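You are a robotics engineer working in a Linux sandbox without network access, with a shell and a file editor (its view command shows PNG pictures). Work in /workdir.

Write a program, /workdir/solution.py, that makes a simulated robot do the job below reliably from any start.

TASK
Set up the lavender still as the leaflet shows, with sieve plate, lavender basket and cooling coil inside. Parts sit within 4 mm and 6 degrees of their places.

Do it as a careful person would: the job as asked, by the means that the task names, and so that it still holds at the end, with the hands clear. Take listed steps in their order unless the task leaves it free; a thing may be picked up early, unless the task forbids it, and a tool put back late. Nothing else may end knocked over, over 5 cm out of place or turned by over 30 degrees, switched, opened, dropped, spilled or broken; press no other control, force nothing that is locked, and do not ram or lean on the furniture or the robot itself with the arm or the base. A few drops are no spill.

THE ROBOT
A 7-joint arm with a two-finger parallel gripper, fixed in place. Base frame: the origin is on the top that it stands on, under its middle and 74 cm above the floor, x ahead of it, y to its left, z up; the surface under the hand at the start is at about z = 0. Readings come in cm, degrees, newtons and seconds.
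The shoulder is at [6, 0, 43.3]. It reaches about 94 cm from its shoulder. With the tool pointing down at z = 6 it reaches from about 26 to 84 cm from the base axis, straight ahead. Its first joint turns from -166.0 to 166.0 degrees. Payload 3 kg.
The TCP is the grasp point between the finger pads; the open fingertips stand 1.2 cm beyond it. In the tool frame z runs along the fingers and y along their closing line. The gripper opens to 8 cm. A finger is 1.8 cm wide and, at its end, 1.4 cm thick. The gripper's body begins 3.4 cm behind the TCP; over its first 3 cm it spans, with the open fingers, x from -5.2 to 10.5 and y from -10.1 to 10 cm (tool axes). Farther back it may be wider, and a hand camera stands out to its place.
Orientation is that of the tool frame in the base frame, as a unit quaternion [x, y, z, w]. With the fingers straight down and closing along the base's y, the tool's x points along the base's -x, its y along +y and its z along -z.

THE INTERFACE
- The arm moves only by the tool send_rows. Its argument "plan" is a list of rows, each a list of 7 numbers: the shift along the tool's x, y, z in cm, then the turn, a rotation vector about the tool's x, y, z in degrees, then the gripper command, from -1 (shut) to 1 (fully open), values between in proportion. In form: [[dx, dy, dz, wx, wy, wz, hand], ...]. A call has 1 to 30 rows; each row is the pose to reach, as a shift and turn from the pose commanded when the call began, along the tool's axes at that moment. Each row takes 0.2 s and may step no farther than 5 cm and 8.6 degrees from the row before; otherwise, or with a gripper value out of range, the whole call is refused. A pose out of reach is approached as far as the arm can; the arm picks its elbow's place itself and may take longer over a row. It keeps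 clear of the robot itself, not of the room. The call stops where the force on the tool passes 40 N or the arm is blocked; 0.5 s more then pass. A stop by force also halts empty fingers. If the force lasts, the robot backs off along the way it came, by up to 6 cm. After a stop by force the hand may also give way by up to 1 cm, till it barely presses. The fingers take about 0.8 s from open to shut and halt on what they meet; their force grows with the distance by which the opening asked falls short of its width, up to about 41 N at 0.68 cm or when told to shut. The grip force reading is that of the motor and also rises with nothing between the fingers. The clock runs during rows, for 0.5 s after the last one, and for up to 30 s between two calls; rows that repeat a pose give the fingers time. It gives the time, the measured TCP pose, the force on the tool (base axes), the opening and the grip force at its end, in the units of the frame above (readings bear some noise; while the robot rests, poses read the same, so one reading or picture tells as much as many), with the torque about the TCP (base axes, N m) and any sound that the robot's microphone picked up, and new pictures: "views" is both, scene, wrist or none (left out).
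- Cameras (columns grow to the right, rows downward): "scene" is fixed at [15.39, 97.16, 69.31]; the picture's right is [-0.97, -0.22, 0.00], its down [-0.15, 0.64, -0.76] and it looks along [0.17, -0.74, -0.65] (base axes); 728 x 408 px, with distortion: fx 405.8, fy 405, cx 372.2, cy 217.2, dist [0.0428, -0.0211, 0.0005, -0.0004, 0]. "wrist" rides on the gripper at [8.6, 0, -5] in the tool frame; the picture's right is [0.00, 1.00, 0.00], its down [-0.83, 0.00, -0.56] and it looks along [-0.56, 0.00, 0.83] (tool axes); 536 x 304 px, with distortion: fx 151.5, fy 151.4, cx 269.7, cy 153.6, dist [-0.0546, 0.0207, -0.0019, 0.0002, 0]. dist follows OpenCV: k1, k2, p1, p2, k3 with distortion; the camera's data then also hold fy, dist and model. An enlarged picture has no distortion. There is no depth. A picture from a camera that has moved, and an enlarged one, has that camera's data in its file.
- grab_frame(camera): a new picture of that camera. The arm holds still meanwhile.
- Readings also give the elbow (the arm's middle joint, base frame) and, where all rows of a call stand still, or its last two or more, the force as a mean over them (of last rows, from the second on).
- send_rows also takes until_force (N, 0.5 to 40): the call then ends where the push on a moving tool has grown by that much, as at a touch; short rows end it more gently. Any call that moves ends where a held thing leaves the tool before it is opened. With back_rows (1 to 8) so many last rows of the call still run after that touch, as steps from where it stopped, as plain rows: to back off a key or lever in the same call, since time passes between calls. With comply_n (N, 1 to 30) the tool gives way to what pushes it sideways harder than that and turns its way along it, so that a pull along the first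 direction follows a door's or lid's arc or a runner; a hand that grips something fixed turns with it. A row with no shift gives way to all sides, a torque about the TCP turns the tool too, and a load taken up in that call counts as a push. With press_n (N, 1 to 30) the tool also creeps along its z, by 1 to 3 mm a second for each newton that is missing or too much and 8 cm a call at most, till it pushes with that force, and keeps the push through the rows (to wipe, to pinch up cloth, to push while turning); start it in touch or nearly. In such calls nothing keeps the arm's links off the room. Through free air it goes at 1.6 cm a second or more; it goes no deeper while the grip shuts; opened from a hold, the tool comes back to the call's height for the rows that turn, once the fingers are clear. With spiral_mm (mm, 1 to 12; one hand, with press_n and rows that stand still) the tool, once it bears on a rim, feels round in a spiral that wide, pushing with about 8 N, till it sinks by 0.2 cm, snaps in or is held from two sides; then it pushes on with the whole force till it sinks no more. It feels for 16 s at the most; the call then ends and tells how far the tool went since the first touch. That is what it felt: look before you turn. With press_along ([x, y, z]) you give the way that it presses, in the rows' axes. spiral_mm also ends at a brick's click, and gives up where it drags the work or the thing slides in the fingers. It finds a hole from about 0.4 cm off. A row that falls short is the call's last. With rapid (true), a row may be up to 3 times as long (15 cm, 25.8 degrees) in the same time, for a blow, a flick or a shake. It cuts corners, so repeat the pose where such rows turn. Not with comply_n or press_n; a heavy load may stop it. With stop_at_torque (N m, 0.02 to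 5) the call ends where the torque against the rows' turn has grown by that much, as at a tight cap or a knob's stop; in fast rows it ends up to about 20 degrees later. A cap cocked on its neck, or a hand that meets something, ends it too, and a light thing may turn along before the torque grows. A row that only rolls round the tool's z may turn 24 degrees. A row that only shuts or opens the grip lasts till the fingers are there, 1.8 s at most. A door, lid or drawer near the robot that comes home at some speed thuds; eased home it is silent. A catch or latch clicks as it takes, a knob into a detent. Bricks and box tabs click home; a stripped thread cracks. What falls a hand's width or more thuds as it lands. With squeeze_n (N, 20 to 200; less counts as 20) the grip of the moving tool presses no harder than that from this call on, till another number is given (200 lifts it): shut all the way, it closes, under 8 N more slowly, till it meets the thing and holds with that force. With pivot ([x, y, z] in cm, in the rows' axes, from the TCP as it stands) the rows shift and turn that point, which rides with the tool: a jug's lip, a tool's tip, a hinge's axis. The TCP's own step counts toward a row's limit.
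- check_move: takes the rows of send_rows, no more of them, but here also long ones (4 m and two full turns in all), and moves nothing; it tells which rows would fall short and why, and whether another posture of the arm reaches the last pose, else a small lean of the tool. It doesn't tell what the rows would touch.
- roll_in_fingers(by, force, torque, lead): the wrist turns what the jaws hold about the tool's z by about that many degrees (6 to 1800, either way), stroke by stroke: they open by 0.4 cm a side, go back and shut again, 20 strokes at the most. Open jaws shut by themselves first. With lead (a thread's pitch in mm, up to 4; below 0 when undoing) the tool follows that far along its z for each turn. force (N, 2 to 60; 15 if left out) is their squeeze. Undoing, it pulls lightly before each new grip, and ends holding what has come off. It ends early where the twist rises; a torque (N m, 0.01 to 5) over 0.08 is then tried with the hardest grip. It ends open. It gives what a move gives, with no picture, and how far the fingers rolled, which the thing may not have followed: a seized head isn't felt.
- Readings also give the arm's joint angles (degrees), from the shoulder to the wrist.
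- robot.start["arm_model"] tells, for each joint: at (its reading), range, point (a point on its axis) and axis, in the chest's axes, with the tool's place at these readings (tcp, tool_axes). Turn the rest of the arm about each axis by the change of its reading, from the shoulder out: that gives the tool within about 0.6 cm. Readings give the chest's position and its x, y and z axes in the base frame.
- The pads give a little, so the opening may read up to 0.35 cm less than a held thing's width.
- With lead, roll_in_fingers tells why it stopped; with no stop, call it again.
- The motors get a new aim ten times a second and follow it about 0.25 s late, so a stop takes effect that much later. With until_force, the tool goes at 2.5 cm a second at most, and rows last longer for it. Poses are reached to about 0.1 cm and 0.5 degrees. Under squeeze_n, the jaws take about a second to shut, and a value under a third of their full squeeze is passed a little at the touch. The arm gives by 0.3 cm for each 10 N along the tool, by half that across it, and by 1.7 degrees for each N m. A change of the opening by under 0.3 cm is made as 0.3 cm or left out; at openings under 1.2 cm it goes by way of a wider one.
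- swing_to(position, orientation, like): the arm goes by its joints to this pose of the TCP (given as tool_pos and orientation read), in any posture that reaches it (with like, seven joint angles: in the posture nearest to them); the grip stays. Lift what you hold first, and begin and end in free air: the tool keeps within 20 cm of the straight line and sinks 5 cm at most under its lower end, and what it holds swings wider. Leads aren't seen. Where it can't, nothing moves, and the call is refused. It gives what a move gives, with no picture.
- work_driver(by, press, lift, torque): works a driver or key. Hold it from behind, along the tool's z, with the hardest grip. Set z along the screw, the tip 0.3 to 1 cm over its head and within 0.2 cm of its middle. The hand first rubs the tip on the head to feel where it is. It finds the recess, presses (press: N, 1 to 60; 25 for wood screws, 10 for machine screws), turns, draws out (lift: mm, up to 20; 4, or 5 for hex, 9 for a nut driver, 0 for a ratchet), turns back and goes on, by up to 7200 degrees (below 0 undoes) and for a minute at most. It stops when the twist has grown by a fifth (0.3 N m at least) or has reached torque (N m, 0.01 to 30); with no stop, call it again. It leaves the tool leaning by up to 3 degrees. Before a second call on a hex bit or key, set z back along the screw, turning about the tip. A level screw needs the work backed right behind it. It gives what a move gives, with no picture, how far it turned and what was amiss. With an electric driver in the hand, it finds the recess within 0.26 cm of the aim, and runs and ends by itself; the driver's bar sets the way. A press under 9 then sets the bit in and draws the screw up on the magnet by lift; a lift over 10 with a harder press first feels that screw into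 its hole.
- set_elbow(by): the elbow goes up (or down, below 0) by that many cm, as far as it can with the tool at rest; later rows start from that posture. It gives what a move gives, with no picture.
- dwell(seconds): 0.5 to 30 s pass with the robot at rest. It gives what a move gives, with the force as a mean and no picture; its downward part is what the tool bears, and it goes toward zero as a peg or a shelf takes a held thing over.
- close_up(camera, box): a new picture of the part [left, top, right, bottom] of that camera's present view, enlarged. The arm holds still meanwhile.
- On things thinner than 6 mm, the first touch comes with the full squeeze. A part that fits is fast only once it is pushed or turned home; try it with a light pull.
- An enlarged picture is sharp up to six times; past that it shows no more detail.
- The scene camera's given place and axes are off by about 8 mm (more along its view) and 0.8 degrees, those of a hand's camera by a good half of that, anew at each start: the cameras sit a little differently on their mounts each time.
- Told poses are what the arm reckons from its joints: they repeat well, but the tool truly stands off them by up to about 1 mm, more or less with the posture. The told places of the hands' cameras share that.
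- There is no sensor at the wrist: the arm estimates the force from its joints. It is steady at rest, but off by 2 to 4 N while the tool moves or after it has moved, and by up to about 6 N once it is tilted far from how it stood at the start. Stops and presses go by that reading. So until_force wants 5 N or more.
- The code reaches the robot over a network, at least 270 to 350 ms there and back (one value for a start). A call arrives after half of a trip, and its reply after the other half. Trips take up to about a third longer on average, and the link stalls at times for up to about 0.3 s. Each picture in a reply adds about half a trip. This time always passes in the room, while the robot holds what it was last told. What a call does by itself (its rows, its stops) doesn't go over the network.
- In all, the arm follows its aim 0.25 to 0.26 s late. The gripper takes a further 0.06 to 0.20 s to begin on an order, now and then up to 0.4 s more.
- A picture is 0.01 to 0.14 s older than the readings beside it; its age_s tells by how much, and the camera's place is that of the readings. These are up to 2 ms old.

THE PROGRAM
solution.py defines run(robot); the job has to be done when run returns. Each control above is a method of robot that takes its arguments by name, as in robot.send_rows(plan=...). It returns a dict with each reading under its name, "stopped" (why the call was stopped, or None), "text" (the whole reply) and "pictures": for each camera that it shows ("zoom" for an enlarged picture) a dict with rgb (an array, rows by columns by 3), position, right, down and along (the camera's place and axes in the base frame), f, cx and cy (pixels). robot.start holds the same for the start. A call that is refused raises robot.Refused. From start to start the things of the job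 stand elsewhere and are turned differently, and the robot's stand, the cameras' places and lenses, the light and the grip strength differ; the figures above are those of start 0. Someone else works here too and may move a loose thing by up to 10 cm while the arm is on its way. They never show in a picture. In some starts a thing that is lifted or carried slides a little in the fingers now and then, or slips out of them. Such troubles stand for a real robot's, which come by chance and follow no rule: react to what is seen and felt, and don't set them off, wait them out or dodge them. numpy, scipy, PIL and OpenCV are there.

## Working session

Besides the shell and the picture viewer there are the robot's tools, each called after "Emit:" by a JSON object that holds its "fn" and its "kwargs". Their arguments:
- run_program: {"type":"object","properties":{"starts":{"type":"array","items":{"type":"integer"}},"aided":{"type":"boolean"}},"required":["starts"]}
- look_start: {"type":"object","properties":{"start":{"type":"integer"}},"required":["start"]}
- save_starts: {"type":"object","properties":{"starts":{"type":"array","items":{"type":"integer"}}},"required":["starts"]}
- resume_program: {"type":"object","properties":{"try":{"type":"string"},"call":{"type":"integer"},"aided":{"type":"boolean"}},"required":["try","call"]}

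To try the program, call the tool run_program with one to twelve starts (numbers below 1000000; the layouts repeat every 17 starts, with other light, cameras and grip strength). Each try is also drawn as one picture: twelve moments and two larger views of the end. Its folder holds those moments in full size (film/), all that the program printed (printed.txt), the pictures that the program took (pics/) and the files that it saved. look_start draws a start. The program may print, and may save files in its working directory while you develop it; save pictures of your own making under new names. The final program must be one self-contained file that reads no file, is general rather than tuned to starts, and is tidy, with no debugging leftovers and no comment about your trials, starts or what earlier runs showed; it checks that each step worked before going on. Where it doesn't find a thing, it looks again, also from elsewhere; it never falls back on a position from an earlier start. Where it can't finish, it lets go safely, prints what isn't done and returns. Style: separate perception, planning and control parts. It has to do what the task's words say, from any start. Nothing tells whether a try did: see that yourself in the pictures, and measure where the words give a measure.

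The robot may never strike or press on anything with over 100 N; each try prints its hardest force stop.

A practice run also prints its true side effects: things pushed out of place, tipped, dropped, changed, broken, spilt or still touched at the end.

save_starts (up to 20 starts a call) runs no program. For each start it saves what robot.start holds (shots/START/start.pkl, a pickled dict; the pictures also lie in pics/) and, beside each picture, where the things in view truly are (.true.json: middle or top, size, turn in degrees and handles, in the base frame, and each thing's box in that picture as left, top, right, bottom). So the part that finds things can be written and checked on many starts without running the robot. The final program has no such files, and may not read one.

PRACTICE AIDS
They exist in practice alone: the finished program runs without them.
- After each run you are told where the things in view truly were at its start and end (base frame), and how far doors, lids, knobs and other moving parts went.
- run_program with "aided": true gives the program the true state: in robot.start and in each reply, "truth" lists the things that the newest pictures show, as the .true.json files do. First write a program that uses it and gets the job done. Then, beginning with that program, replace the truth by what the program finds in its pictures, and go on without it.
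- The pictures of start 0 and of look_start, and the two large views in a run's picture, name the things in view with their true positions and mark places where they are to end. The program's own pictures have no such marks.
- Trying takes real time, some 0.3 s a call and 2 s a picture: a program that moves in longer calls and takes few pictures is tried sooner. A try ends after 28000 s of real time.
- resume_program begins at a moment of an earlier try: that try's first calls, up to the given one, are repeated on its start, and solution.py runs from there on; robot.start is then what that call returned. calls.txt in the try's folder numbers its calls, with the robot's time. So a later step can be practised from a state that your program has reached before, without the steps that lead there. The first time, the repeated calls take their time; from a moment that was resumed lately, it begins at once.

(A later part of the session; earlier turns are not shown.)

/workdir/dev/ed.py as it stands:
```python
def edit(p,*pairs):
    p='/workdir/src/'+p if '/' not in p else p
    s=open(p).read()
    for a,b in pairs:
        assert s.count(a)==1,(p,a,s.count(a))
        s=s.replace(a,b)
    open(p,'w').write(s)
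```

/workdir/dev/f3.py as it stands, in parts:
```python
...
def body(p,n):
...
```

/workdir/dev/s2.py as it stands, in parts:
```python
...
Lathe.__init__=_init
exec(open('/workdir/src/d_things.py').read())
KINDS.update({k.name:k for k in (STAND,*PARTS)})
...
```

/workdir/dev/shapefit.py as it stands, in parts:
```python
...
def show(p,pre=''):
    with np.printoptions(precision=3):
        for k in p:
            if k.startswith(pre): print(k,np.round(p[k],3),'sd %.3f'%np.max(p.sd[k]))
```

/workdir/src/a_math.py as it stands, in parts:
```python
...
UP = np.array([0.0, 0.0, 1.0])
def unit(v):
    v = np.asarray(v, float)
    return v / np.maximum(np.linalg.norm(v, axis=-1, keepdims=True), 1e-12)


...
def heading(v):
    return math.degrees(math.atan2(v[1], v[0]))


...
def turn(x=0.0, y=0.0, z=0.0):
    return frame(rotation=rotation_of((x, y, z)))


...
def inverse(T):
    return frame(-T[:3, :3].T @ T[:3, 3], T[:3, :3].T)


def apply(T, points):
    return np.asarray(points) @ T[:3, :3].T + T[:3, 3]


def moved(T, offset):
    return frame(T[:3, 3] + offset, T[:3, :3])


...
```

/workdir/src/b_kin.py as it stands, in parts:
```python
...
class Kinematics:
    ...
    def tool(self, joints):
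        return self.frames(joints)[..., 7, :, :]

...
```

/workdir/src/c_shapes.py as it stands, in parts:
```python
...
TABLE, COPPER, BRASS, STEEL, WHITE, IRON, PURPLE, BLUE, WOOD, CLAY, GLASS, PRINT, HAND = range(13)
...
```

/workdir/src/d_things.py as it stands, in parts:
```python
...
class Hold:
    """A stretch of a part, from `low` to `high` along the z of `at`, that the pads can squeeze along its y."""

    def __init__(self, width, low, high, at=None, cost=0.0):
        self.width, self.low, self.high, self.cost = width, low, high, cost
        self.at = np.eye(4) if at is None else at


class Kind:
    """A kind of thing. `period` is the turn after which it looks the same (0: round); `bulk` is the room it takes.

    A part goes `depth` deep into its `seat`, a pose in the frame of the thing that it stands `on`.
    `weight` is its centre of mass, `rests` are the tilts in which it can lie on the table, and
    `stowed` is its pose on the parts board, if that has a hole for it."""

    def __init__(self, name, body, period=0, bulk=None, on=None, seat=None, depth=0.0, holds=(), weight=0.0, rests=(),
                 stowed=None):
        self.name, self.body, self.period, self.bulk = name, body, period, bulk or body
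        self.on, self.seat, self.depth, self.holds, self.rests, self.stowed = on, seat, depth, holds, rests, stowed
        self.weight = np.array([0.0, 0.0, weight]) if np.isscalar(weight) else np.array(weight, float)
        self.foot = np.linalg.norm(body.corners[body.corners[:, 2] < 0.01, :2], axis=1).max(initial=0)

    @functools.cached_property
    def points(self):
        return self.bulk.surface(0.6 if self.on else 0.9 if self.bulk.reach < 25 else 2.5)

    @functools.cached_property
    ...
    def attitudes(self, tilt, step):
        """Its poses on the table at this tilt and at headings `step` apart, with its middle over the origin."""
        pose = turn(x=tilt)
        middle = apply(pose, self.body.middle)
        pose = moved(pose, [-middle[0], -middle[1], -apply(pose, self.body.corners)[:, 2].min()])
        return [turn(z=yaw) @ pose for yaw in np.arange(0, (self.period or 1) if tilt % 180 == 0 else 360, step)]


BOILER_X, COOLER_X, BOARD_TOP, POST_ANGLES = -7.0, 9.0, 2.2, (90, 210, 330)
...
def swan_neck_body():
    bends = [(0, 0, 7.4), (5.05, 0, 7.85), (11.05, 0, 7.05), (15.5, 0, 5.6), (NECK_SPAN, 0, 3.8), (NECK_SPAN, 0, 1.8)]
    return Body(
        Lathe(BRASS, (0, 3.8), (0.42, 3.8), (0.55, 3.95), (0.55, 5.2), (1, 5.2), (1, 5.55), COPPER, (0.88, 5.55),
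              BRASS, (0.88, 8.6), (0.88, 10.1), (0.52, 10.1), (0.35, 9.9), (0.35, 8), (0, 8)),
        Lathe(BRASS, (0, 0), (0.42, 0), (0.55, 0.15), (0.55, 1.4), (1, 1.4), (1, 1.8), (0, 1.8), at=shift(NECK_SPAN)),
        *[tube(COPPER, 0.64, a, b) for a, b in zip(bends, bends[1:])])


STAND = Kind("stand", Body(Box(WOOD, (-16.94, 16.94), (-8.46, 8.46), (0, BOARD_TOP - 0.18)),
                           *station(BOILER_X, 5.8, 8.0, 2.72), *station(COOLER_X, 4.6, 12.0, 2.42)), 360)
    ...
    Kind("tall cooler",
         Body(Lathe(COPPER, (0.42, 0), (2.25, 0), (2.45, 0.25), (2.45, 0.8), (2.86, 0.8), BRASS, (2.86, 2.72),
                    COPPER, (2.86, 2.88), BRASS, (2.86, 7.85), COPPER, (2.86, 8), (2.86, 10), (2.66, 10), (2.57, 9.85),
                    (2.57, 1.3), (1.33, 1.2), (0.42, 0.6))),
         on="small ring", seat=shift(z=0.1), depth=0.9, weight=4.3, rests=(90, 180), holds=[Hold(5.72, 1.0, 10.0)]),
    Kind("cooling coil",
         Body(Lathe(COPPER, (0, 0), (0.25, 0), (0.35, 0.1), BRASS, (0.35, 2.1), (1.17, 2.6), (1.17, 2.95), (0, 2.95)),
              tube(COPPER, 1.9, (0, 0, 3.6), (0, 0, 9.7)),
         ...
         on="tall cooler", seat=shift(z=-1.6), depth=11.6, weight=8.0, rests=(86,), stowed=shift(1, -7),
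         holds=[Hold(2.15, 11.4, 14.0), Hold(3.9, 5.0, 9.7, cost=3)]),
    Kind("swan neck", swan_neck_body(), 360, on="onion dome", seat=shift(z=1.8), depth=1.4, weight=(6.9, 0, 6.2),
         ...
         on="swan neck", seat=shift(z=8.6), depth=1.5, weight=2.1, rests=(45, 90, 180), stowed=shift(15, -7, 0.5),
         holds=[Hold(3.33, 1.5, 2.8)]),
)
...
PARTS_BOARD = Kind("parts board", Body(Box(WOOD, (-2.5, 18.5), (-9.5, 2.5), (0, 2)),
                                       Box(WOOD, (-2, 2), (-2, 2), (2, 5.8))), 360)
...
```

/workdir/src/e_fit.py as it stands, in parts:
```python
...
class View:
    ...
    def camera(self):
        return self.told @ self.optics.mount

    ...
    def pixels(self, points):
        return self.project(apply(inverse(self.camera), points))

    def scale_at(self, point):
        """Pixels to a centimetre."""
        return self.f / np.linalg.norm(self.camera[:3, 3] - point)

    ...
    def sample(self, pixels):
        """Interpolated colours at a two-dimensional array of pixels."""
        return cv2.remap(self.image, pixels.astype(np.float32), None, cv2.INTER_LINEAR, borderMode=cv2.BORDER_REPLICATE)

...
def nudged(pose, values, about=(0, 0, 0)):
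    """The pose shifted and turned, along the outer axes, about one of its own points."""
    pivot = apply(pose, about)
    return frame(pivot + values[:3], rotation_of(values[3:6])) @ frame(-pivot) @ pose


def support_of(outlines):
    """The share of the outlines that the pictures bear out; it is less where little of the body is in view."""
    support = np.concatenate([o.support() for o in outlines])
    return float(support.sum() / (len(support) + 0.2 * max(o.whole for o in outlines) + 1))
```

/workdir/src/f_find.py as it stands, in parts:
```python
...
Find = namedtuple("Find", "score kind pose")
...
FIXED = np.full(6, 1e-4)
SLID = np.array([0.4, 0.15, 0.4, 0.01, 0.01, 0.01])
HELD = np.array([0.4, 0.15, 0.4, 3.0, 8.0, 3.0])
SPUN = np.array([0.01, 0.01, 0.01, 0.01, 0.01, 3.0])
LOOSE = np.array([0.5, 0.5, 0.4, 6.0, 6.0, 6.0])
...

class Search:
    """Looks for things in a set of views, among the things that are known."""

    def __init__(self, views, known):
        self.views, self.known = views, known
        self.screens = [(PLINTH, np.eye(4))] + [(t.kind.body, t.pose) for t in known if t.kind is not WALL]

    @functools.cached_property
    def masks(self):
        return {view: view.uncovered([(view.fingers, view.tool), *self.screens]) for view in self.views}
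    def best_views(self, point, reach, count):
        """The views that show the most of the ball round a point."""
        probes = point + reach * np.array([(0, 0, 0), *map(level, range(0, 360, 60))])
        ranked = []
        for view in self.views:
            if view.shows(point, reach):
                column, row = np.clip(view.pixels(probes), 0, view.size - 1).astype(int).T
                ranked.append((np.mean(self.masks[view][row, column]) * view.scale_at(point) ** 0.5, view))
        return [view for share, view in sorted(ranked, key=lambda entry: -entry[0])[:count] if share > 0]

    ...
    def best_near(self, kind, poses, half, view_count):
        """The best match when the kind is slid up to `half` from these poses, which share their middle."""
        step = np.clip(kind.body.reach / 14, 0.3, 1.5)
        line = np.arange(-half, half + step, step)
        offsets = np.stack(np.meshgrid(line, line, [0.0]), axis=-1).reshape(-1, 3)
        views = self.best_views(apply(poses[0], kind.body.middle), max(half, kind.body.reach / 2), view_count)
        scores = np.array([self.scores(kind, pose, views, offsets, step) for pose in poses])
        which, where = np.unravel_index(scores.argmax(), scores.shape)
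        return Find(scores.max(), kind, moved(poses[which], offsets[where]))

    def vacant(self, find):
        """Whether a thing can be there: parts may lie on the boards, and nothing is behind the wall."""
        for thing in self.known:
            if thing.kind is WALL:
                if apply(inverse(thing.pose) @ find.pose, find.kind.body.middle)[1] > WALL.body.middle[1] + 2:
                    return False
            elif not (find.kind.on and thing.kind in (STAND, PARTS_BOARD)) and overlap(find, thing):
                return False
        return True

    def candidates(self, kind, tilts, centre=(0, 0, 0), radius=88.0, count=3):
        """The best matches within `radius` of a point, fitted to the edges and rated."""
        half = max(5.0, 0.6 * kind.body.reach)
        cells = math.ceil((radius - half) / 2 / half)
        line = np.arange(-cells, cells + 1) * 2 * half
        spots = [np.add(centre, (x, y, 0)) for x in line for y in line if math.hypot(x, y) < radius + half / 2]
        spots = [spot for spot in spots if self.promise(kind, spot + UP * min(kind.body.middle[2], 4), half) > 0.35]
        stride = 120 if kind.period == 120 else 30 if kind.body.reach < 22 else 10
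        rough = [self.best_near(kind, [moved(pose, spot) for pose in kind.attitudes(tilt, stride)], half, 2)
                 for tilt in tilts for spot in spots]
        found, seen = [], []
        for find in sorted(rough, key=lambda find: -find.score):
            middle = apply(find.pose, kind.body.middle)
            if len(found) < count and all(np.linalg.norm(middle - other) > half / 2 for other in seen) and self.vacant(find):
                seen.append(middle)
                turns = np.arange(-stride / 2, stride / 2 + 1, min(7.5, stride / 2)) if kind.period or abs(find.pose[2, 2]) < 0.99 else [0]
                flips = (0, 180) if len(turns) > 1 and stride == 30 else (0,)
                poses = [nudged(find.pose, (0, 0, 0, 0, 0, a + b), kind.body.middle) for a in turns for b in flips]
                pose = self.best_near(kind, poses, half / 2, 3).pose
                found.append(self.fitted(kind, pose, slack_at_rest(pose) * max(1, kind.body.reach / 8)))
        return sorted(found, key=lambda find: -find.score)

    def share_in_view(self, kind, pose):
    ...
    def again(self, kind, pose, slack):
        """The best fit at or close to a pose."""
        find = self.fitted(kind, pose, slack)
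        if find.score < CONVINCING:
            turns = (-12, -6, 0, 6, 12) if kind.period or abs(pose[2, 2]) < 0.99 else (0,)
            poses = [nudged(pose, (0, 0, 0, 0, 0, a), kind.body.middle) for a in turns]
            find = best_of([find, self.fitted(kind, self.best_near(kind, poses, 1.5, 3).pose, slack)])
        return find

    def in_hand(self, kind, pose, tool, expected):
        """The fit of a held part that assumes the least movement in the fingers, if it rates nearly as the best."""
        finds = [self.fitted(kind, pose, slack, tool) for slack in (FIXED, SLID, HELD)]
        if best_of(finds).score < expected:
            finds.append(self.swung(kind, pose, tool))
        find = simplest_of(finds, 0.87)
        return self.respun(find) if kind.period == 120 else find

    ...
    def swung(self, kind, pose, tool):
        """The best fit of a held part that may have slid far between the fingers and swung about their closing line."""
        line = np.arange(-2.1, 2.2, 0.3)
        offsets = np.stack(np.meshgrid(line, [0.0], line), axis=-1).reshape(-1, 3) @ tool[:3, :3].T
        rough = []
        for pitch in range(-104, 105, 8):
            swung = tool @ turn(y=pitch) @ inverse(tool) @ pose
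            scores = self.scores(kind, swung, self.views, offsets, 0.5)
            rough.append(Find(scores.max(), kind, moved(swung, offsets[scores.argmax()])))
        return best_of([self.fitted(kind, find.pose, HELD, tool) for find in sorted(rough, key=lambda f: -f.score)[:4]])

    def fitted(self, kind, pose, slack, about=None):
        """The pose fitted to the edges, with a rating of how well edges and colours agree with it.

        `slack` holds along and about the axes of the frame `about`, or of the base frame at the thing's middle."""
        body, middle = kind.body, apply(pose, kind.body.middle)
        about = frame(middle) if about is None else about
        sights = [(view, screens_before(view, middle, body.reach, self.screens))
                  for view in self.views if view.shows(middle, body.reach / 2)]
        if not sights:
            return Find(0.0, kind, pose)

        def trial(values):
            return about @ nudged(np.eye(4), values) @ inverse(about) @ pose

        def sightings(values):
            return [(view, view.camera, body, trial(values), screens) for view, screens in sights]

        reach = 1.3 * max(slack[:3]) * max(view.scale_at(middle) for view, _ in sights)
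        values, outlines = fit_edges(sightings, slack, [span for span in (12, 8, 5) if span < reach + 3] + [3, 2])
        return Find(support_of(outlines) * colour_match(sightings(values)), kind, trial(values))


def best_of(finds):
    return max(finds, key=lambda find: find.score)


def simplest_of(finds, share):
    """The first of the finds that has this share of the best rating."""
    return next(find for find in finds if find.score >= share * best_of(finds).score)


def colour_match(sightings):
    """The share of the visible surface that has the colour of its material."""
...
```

```bash
cd /workdir && export OMP_NUM_THREADS=1 && cp -r src dev/src_ctx5 && cat > dev/t.py <<'E'
from ed import edit
edit('d_things.py',
('''    """A stretch of a part, from `low` to `high` along the z of `at`, that the pads can squeeze along its y."""

    def __init__(self, width, low, high, at=None, cost=0.0):
        self.width, self.low, self.high, self.cost = width, low, high, cost
''','''    """A stretch of a part, from `low` to `high` along the z of `at`, that the pads can squeeze along its y.

    Between the two `blind` tilts of the hand, the camera would see too little of the part."""

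    def __init__(self, width, low, high, at=None, cost=0.0, blind=(0, 0)):
        self.width, self.low, self.high, self.cost, self.blind = width, low, high, cost, blind
'''),
('''    `stowed` is its pose on the parts board, if that has a hole for it."""

    def __init__(self, name, body, period=0, bulk=None, on=None, seat=None, depth=0.0, holds=(), weight=0.0, rests=(),
                 stowed=None):
        self.name, self.body, self.period, self.bulk = name, body, period, bulk or body
''','''    `stowed` is its pose on the parts board, if that has a hole for it. A part with a `dial` is round
    but for the needle on its top, which has this heading."""

    def __init__(self, name, body, period=0, bulk=None, on=None, seat=None, depth=0.0, holds=(), weight=0.0, rests=(),
                 stowed=None, dial=None):
        self.name, self.body, self.bulk, self.dial = name, body, bulk or body, dial
        self.round, self.period = not period, period if dial is None else 360
'''),
('''        return [turn(z=yaw) @ pose for yaw in np.arange(0, (self.period or 1) if tilt % 180 == 0 else 360, step)]
''','''        span = 360 if tilt % 180 else 1 if self.round else self.period
        return [turn(z=yaw) @ pose for yaw in np.arange(0, span, step)]
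'''),
('''(2.45, 0.8), (2.86, 0.8), BRASS, (2.86, 2.72),
                    COPPER, (2.86, 2.88), BRASS, (2.86, 7.85), COPPER, (2.86, 8), (2.86, 10), (2.66, 10), (2.57, 9.85),
                    (2.57, 1.3), (1.33, 1.2), (0.42, 0.6))),''','''(2.45, 0.8), (2.9, 0.8), BRASS, (2.9, 2.7),
                    COPPER, (2.9, 2.8), BRASS, (2.9, 7.86), COPPER, (2.9, 7.96), (2.9, 10), (2.73, 10), (2.6, 9.76),
                    (2.6, 1.2), (1.38, 1.2), (0.42, 0.6))),'''),
('Hold(5.72, 1.0, 10.0)','Hold(5.8, 1.0, 10.0)'),
('(0.35, 2.1), (1.17, 2.6), (1.17, 2.95), (0, 2.95)','(0.35, 2), (1.17, 2.55), (1.17, 2.9), (0, 2.9)'),
('Hold(2.15, 11.4, 14.0)','Hold(2.15, 11.4, 14.0, blind=(-100, -35))'),
('''BRASS, (0.88, 8.6), (0.88, 10.1), (0.52, 10.1), (0.35, 9.9), (0.35, 8), (0, 8)),''','''BRASS, (0.9, 8.5), (0.9, 10.1), (0.54, 10.1), (0.34, 9.9), (0.34, 8), (0, 8)),'''),
('COPPER, (0.88, 5.55),','COPPER, (0.9, 5.55),'),
('''         holds=[Hold(3.33, 1.5, 2.8)]),''','''         dial=200.0, holds=[Hold(3.33, 1.5, 2.8, turn(z=a)) for a in range(0, 360, 20)]),'''),
)
edit('f_find.py',
('''SLID = np.array([0.4, 0.15, 0.4, 0.01, 0.01, 0.01])
''','''SLID = np.array([0.4, 0.15, 0.4, 0.01, 0.01, 0.01])
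SWUNG = np.array([0.4, 0.15, 0.4, 0.01, 8.0, 0.01])
'''),
('''class Search:
''','''def needle_in(view, pose, height):
    """The heading, in its own frame, of the red needle on a part's top; None if the view does not show it."""
    line = np.arange(-1.3, 1.31, 0.04)
    grid = np.stack(np.meshgrid(line, line, [height]), axis=-1)[:, :, 0]
    inside = np.hypot(grid[..., 0], grid[..., 1]) < 1.3
    colours, spots = view.sample(view.pixels(apply(pose, grid)))[inside], grid[inside][:, :2]
    redness = (colours[:, 0] - colours[:, 1:].mean(axis=1)) / (colours.mean(axis=1) + 1)
    redness -= np.median(redness)
    if redness.max() < 0.06 or unit(apply(inverse(pose), view.camera[:3, 3]) - UP * height)[2] < 0.2:
        return None
    weights = np.maximum(redness - redness.max() / 3, 0)
    middle = np.average(spots, axis=0, weights=weights)
    spreads, axes = np.linalg.eigh(np.cov(spots.T, aweights=weights, ddof=0))
    along = axes[:, 1] @ middle
    if spreads[0] < 0.1 ** 2 and 0.17 ** 2 < spreads[1] < 0.35 ** 2 and 0.35 < abs(along) < 0.8:
        return heading(axes[:, 1] * along)
    return None


def dial_turned(kind, pose, views):
    """The pose turned so that the needle lies as the sharpest view shows it."""
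    for view in sorted(views, key=lambda view: -view.scale_at(pose[:3, 3])):
        needle = needle_in(view, pose, kind.body.bounds[1][2])
        if needle is not None:
            return pose @ turn(z=needle - kind.dial)
    return pose


def cube(half, step, axes):
    """Offsets `step` apart that reach `half` along those of x, y and z that are marked in `axes`."""
    line = np.arange(-half, half + step, step)
    return np.stack(np.meshgrid(*[line if wanted else [0.0] for wanted in axes]), axis=-1).reshape(-1, 3)


def ground_under(point, things):
    """The height of the table or of the board under a point."""
    for thing in things:
        if thing.kind in (STAND, PARTS_BOARD):
            board = thing.kind.body.shapes[0]
            if np.all(np.abs(apply(inverse(thing.pose @ board.at), point)[:2]) < board.half[:2]):
                return BOARD_TOP
    return 0.0


class Search:
'''),
('''        line = np.arange(-half, half + step, step)
        offsets = np.stack(np.meshgrid(line, line, [0.0]), axis=-1).reshape(-1, 3)
        views''','''        offsets = cube(half, step, (1, 1, 0))
        views'''),
('''                return False
        return True

    def candidates''','''                return False
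        corners = apply(find.pose, find.kind.body.corners)
        return not find.kind.on or abs(corners[:, 2].min() - ground_under(corners.mean(axis=0), self.known)) < 1

    def candidates'''),
('''                turns = np.arange(-stride / 2, stride / 2 + 1, min(7.5, stride / 2)) if kind.period or abs(find.pose[2, 2]) < 0.99 else [0]
                flips = (0, 180) if len(turns) > 1 and stride == 30 else (0,)
                poses = [nudged(find.pose, (0, 0, 0, 0, 0, a + b), kind.body.middle) for a in turns for b in flips]
                pose = self.best_near(kind, poses, half / 2, 3).pose
''','''                turns = np.arange(-stride / 2, stride / 2 + 1, min(7.5, stride / 2))
                turns = [*turns, *(turns + 180 if stride == 30 else [])]
                pose = self.best_near(kind, headed(kind, find.pose, turns), half / 2, 3).pose
'''),
('''            turns = (-12, -6, 0, 6, 12) if kind.period or abs(pose[2, 2]) < 0.99 else (0,)
            poses = [nudged(pose, (0, 0, 0, 0, 0, a), kind.body.middle) for a in turns]
            find = best_of([find, self.fitted(kind, self.best_near(kind, poses, 1.5, 3).pose, slack)])
        return find
''','''            rough = self.best_near(kind, headed(kind, pose, (-12, -6, 0, 6, 12)), 1.5, 3)
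            find = simplest_of([find, self.fitted(kind, rough.pose, slack)], 0.9)
        return find

    def tumbled(self, kind, point):
        """The best fit at any tilt, with the thing's middle within a few centimetres of a point."""
        views, offsets = self.best_views(point, kind.body.reach, 3), cube(3.0, 0.6, (1, 1, 1))
        poses = [turn(z=yaw) @ turn(x=tilt) @ turn(z=spin - yaw) for tilt in range(0, 181, 15)
                 for yaw in np.arange(0, 360, 15 / max(math.sin(math.radians(tilt)), 0.01))
                 for spin in range(0, 1 if kind.round else kind.period, 40)]
        poses = [moved(pose, point - apply(pose, kind.body.middle)) for pose in poses]
        finds = [self.fitted(kind, find.pose, LOOSE) for find in self.best_shifts(kind, poses, views, offsets, 0.6)[:6]]
        return best_of(finds)

    def best_shifts(self, kind, poses, views, offsets, step):
        """The best match for each of the poses when it is shifted by the offsets, the best of them first."""
        scores = [self.scores(kind, pose, views, offsets, step) for pose in poses]
        return ranked([Find(row.max(), kind, moved(pose, offsets[row.argmax()])) for row, pose in zip(scores, poses)])
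'''),
('''        scores = np.array([self.scores(kind, pose, views, offsets, step) for pose in poses])
        which, where = np.unravel_index(scores.argmax(), scores.shape)
        return Find(scores.max(), kind, moved(poses[which], offsets[where]))
''','''        return self.best_shifts(kind, poses, views, offsets, step)[0]
'''),
('''        for find in sorted(rough, key=lambda find: -find.score):
''','''        for find in ranked(rough):
'''),
('''        return sorted(found, key=lambda find: -find.score)
''','''        return ranked(found)
'''),
('''        ranked = []
        for view in self.views:''','''        rated = []
        for view in self.views:'''),
('ranked.append((np.mean','rated.append((np.mean'),
('sorted(ranked, key=lambda entry','sorted(rated, key=lambda entry'),
('for slack in (FIXED, SLID, HELD)]','for slack in (FIXED, SLID, SWUNG, HELD)]'),
('''        line = np.arange(-2.1, 2.2, 0.3)
        offsets = np.stack(np.meshgrid(line, [0.0], line), axis=-1).reshape(-1, 3) @ tool[:3, :3].T
        rough = []
        for pitch in range(-104, 105, 8):
            swung = tool @ turn(y=pitch) @ inverse(tool) @ pose
            scores = self.scores(kind, swung, self.views, offsets, 0.5)
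            rough.append(Find(scores.max(), kind, moved(swung, offsets[scores.argmax()])))
        return best_of([self.fitted(kind, find.pose, HELD, tool) for find in sorted(rough, key=lambda f: -f.score)[:4]])
''','''        poses = [tool @ turn(y=pitch) @ inverse(tool) @ pose for pitch in range(-104, 105, 8)]
        rough = self.best_shifts(kind, poses, self.views, cube(2.1, 0.3, (1, 0, 1)) @ tool[:3, :3].T, 0.5)
        best = best_of([self.fitted(kind, find.pose, SWUNG, tool) for find in rough[:4]])
        return simplest_of([best, self.fitted(kind, best.pose, HELD, tool)], 0.87)
'''),
('''        return Find(support_of(outlines) * colour_match(sightings(values)), kind, trial(values))


''','''        found = trial(values) if kind.dial is None else dial_turned(kind, trial(values), [view for view, _ in sights])
        return Find(support_of(outlines) * colour_match(sightings(values)), kind, found)


def headed(kind, pose, turns):
    """The pose turned about the upright through its middle by each of these angles, where that would show."""
    shows = not kind.round or abs(pose[2, 2]) < 0.99
    return [nudged(pose, (0, 0, 0, 0, 0, a), kind.body.middle) for a in (turns if shows else [0])]


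def ranked(finds):
    return sorted(finds, key=lambda find: -find.score)


'''),
)
E
cd dev && python3 t.py && echo ok
```

```text
ok
```

```bash
cd /workdir && for d in runs/021_start* runs/020_start*; do awk '/ insert /{n=$4" "$5; getline; sub(/ err.*/,""); printf "%s:%s  ", substr(n,1,9), $NF}' $d/log.txt; echo; done; sed -n '/===== blue flask/,/===== funnel/p' runs/021_start4/log.txt | cut -c1-190; sed -n '383,413p' runs/021_start4/calls.txt | cut -c1-110
```

```text
spirit bu:s0.53  large rin:s0.41  boiler c1:s0.32  sieve pla:s0.57  short col:s0.52  lavender :s0.56  onion dom:s0.46  blue flas:s0.55  funnel c3:moved  small rin:moved  tall cool:s0.50  cooling c:s0.00  cooling c:s0.00  cooling c:s0.00  cooling c:s0.00  cooling c:s0.27  cooling c:s0.50  swan neck:s0.36  swan neck:s0.28  swan neck:s0.34  swan neck:s0.33  swan neck:s0.28  swan neck:s0.34  swan neck:s0.27  
spirit bu:s0.47  
spirit bu:s0.51  large rin:s0.44  boiler c0:s0.44  sieve pla:s0.54  short col:]  lavender :s0.62  onion dom:s0.49  blue flas:s0.41  funnel c2:s0.17  small rin:moved  tall cool:s0.57  cooling c:s0.62  swan neck:s0.67  thermomet:s0.53  
spirit bu:s0.46  large rin:s0.45  boiler c0:s0.44  sieve pla:s0.57  short col:s0.51  lavender :s0.54  onion dom:s0.49  blue flas:moved  funnel c2:s0.22  small rin:s0.44  tall cool:19.6]  
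spirit bu:s0.45  spirit bu:s0.47  large rin:s0.40  boiler c0:s0.34  sieve pla:s0.58  short col:s0.54  lavender :s0.55  onion dom:s0.51  blue flas:s0.51  funnel c6:moved  funnel c2:s0.14  funnel c2:s0.00  small rin:]  small rin:]  small rin:]  small rin:]  small rin:s0.51  small rin:]  small rin:]  
spirit bu:s0.37  large rin:s0.44  boiler c1:s0.21  sieve pla:s0.57  short col:s0.49  lavender :s0.53  onion dom:s0.47  
 271  346s ===== blue flask
 271  348s  plan blue flask c6.6(0.7 4.0) grasp [0.   0.   5.92] w 2.3 tilts 15 15 open 4.3 3.5 depth 0.0 0.7 2s
 275  352s     refit tall cooler s0.65 err[ 0.29 -0.16  0.  ] tilt 0.0/0
 276  352s     refit blue flask s0.56 err[ 0.12 -0.12  0.  ] tilt 0.0/0
 279  354s     refit blue flask s0.55 err[ 0.12 -0.13  0.  ] tilt 0.0/0
 287  361s   held [44, 46, 46] shift [-0. -0.  0.] [ 0. -0. -0.] err[ 0.08 -0.13 -0.02] tilt 0.1/0  w2.12 F [-0.2  0.6 -1.6]
 287  361s  insert blue flask c4.7 [32.27 -4.01  2.19] tilt 15 [  11.  -11.  -18.  168.  -16.   38. -191.]
 292  371s     refit stand s0.41 err[ 0.03 -0.04  0.  ] tilt 0.1/0 yaw0.2
 292  371s   held [29, 40, 41, 41, 41] shift [-0.19 -0.02  0.08] [ 0.  0. -0.] err[ 0.08 -0.06  0.03] tilt 0.3/0 toseat [ 2.19  0.69 13.54] 0.2 w2.12 F [0.5 0.9 0.2]
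 299  379s     refit stand s0.47 err[ 0.05 -0.01  0.01] tilt 0.1/0 yaw0.2
 299  379s   held [20, 23, 25, 47, 16] shift [-0.18 -0.04 -0.02] [ 0.  0. -0.] err[ 0.03 -0.05 -0.01] tilt 0.3/0 toseat [ 0.03 -0.12  1.28] 0.3 w2.12 F [0.2 1.7 1.8]
 302  382s     refit stand s0.47 err[ 0.04 -0.02  0.01] tilt 0.1/0 yaw0.2
 302  382s   held [21, 28, 27, 47, 14] shift [-0.19 -0.08 -0.02] [ 0.  0. -0.] err[ 0.06 -0.01 -0.09] tilt 0.2/0 toseat [-0.03  0.03  1.38] 0.2 w2.12 F [0.5 1.4 0.8]
 304  385s     refit stand s0.54 err[ 0.05 -0.03  0.01] tilt 0.2/0 yaw0.3
 304  385s   held [19, 20, 20, 53] shift [-0.19 -0.08 -0.02] [ 0.  0. -0.] err[ 0.04 -0.05 -0.05] tilt 0.2/0 toseat [ 0.04  0.   -0.08] 0.3 w2.12 F [0.9 0.2 0.6]
 308  390s   sits [33, 33, 33] err[ 0.03 -0.06  0.03] tilt 0.2/0 rel [ 0.03 -0.01  0.  ]
 308  390s ===== funnel
383 580.4 s close_up
384 580.9 s close_up
385 581.5 s check_move
386 583.7 s send_rows
387 584.0 s close_up
388 584.6 s check_move
389 585.6 s send_rows
390 586.0 s check_move
391 588.2 s send_rows
392 590.1 s send_rows
393 592.1 s send_rows
394 594.4 s send_rows
395 594.7 s close_up
396 596.4 s swing_to
397 599.4 s swing_to
398 602.3 s swing_to
399 602.7 s close_up
400 603.3 s check_move
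401 604.3 s send_rows
402 604.7 s check_move
403 606.5 s send_rows
404 606.8 s check_move
405 608.6 s send_rows
406 608.9 s close_up
407 612.1 s send_rows
408 612.4 s close_up
409 614.0 s send_rows
410 616.4 s send_rows
411 618.3 s send_rows
412 618.6 s close_up
413 621.8 s swing_to
```

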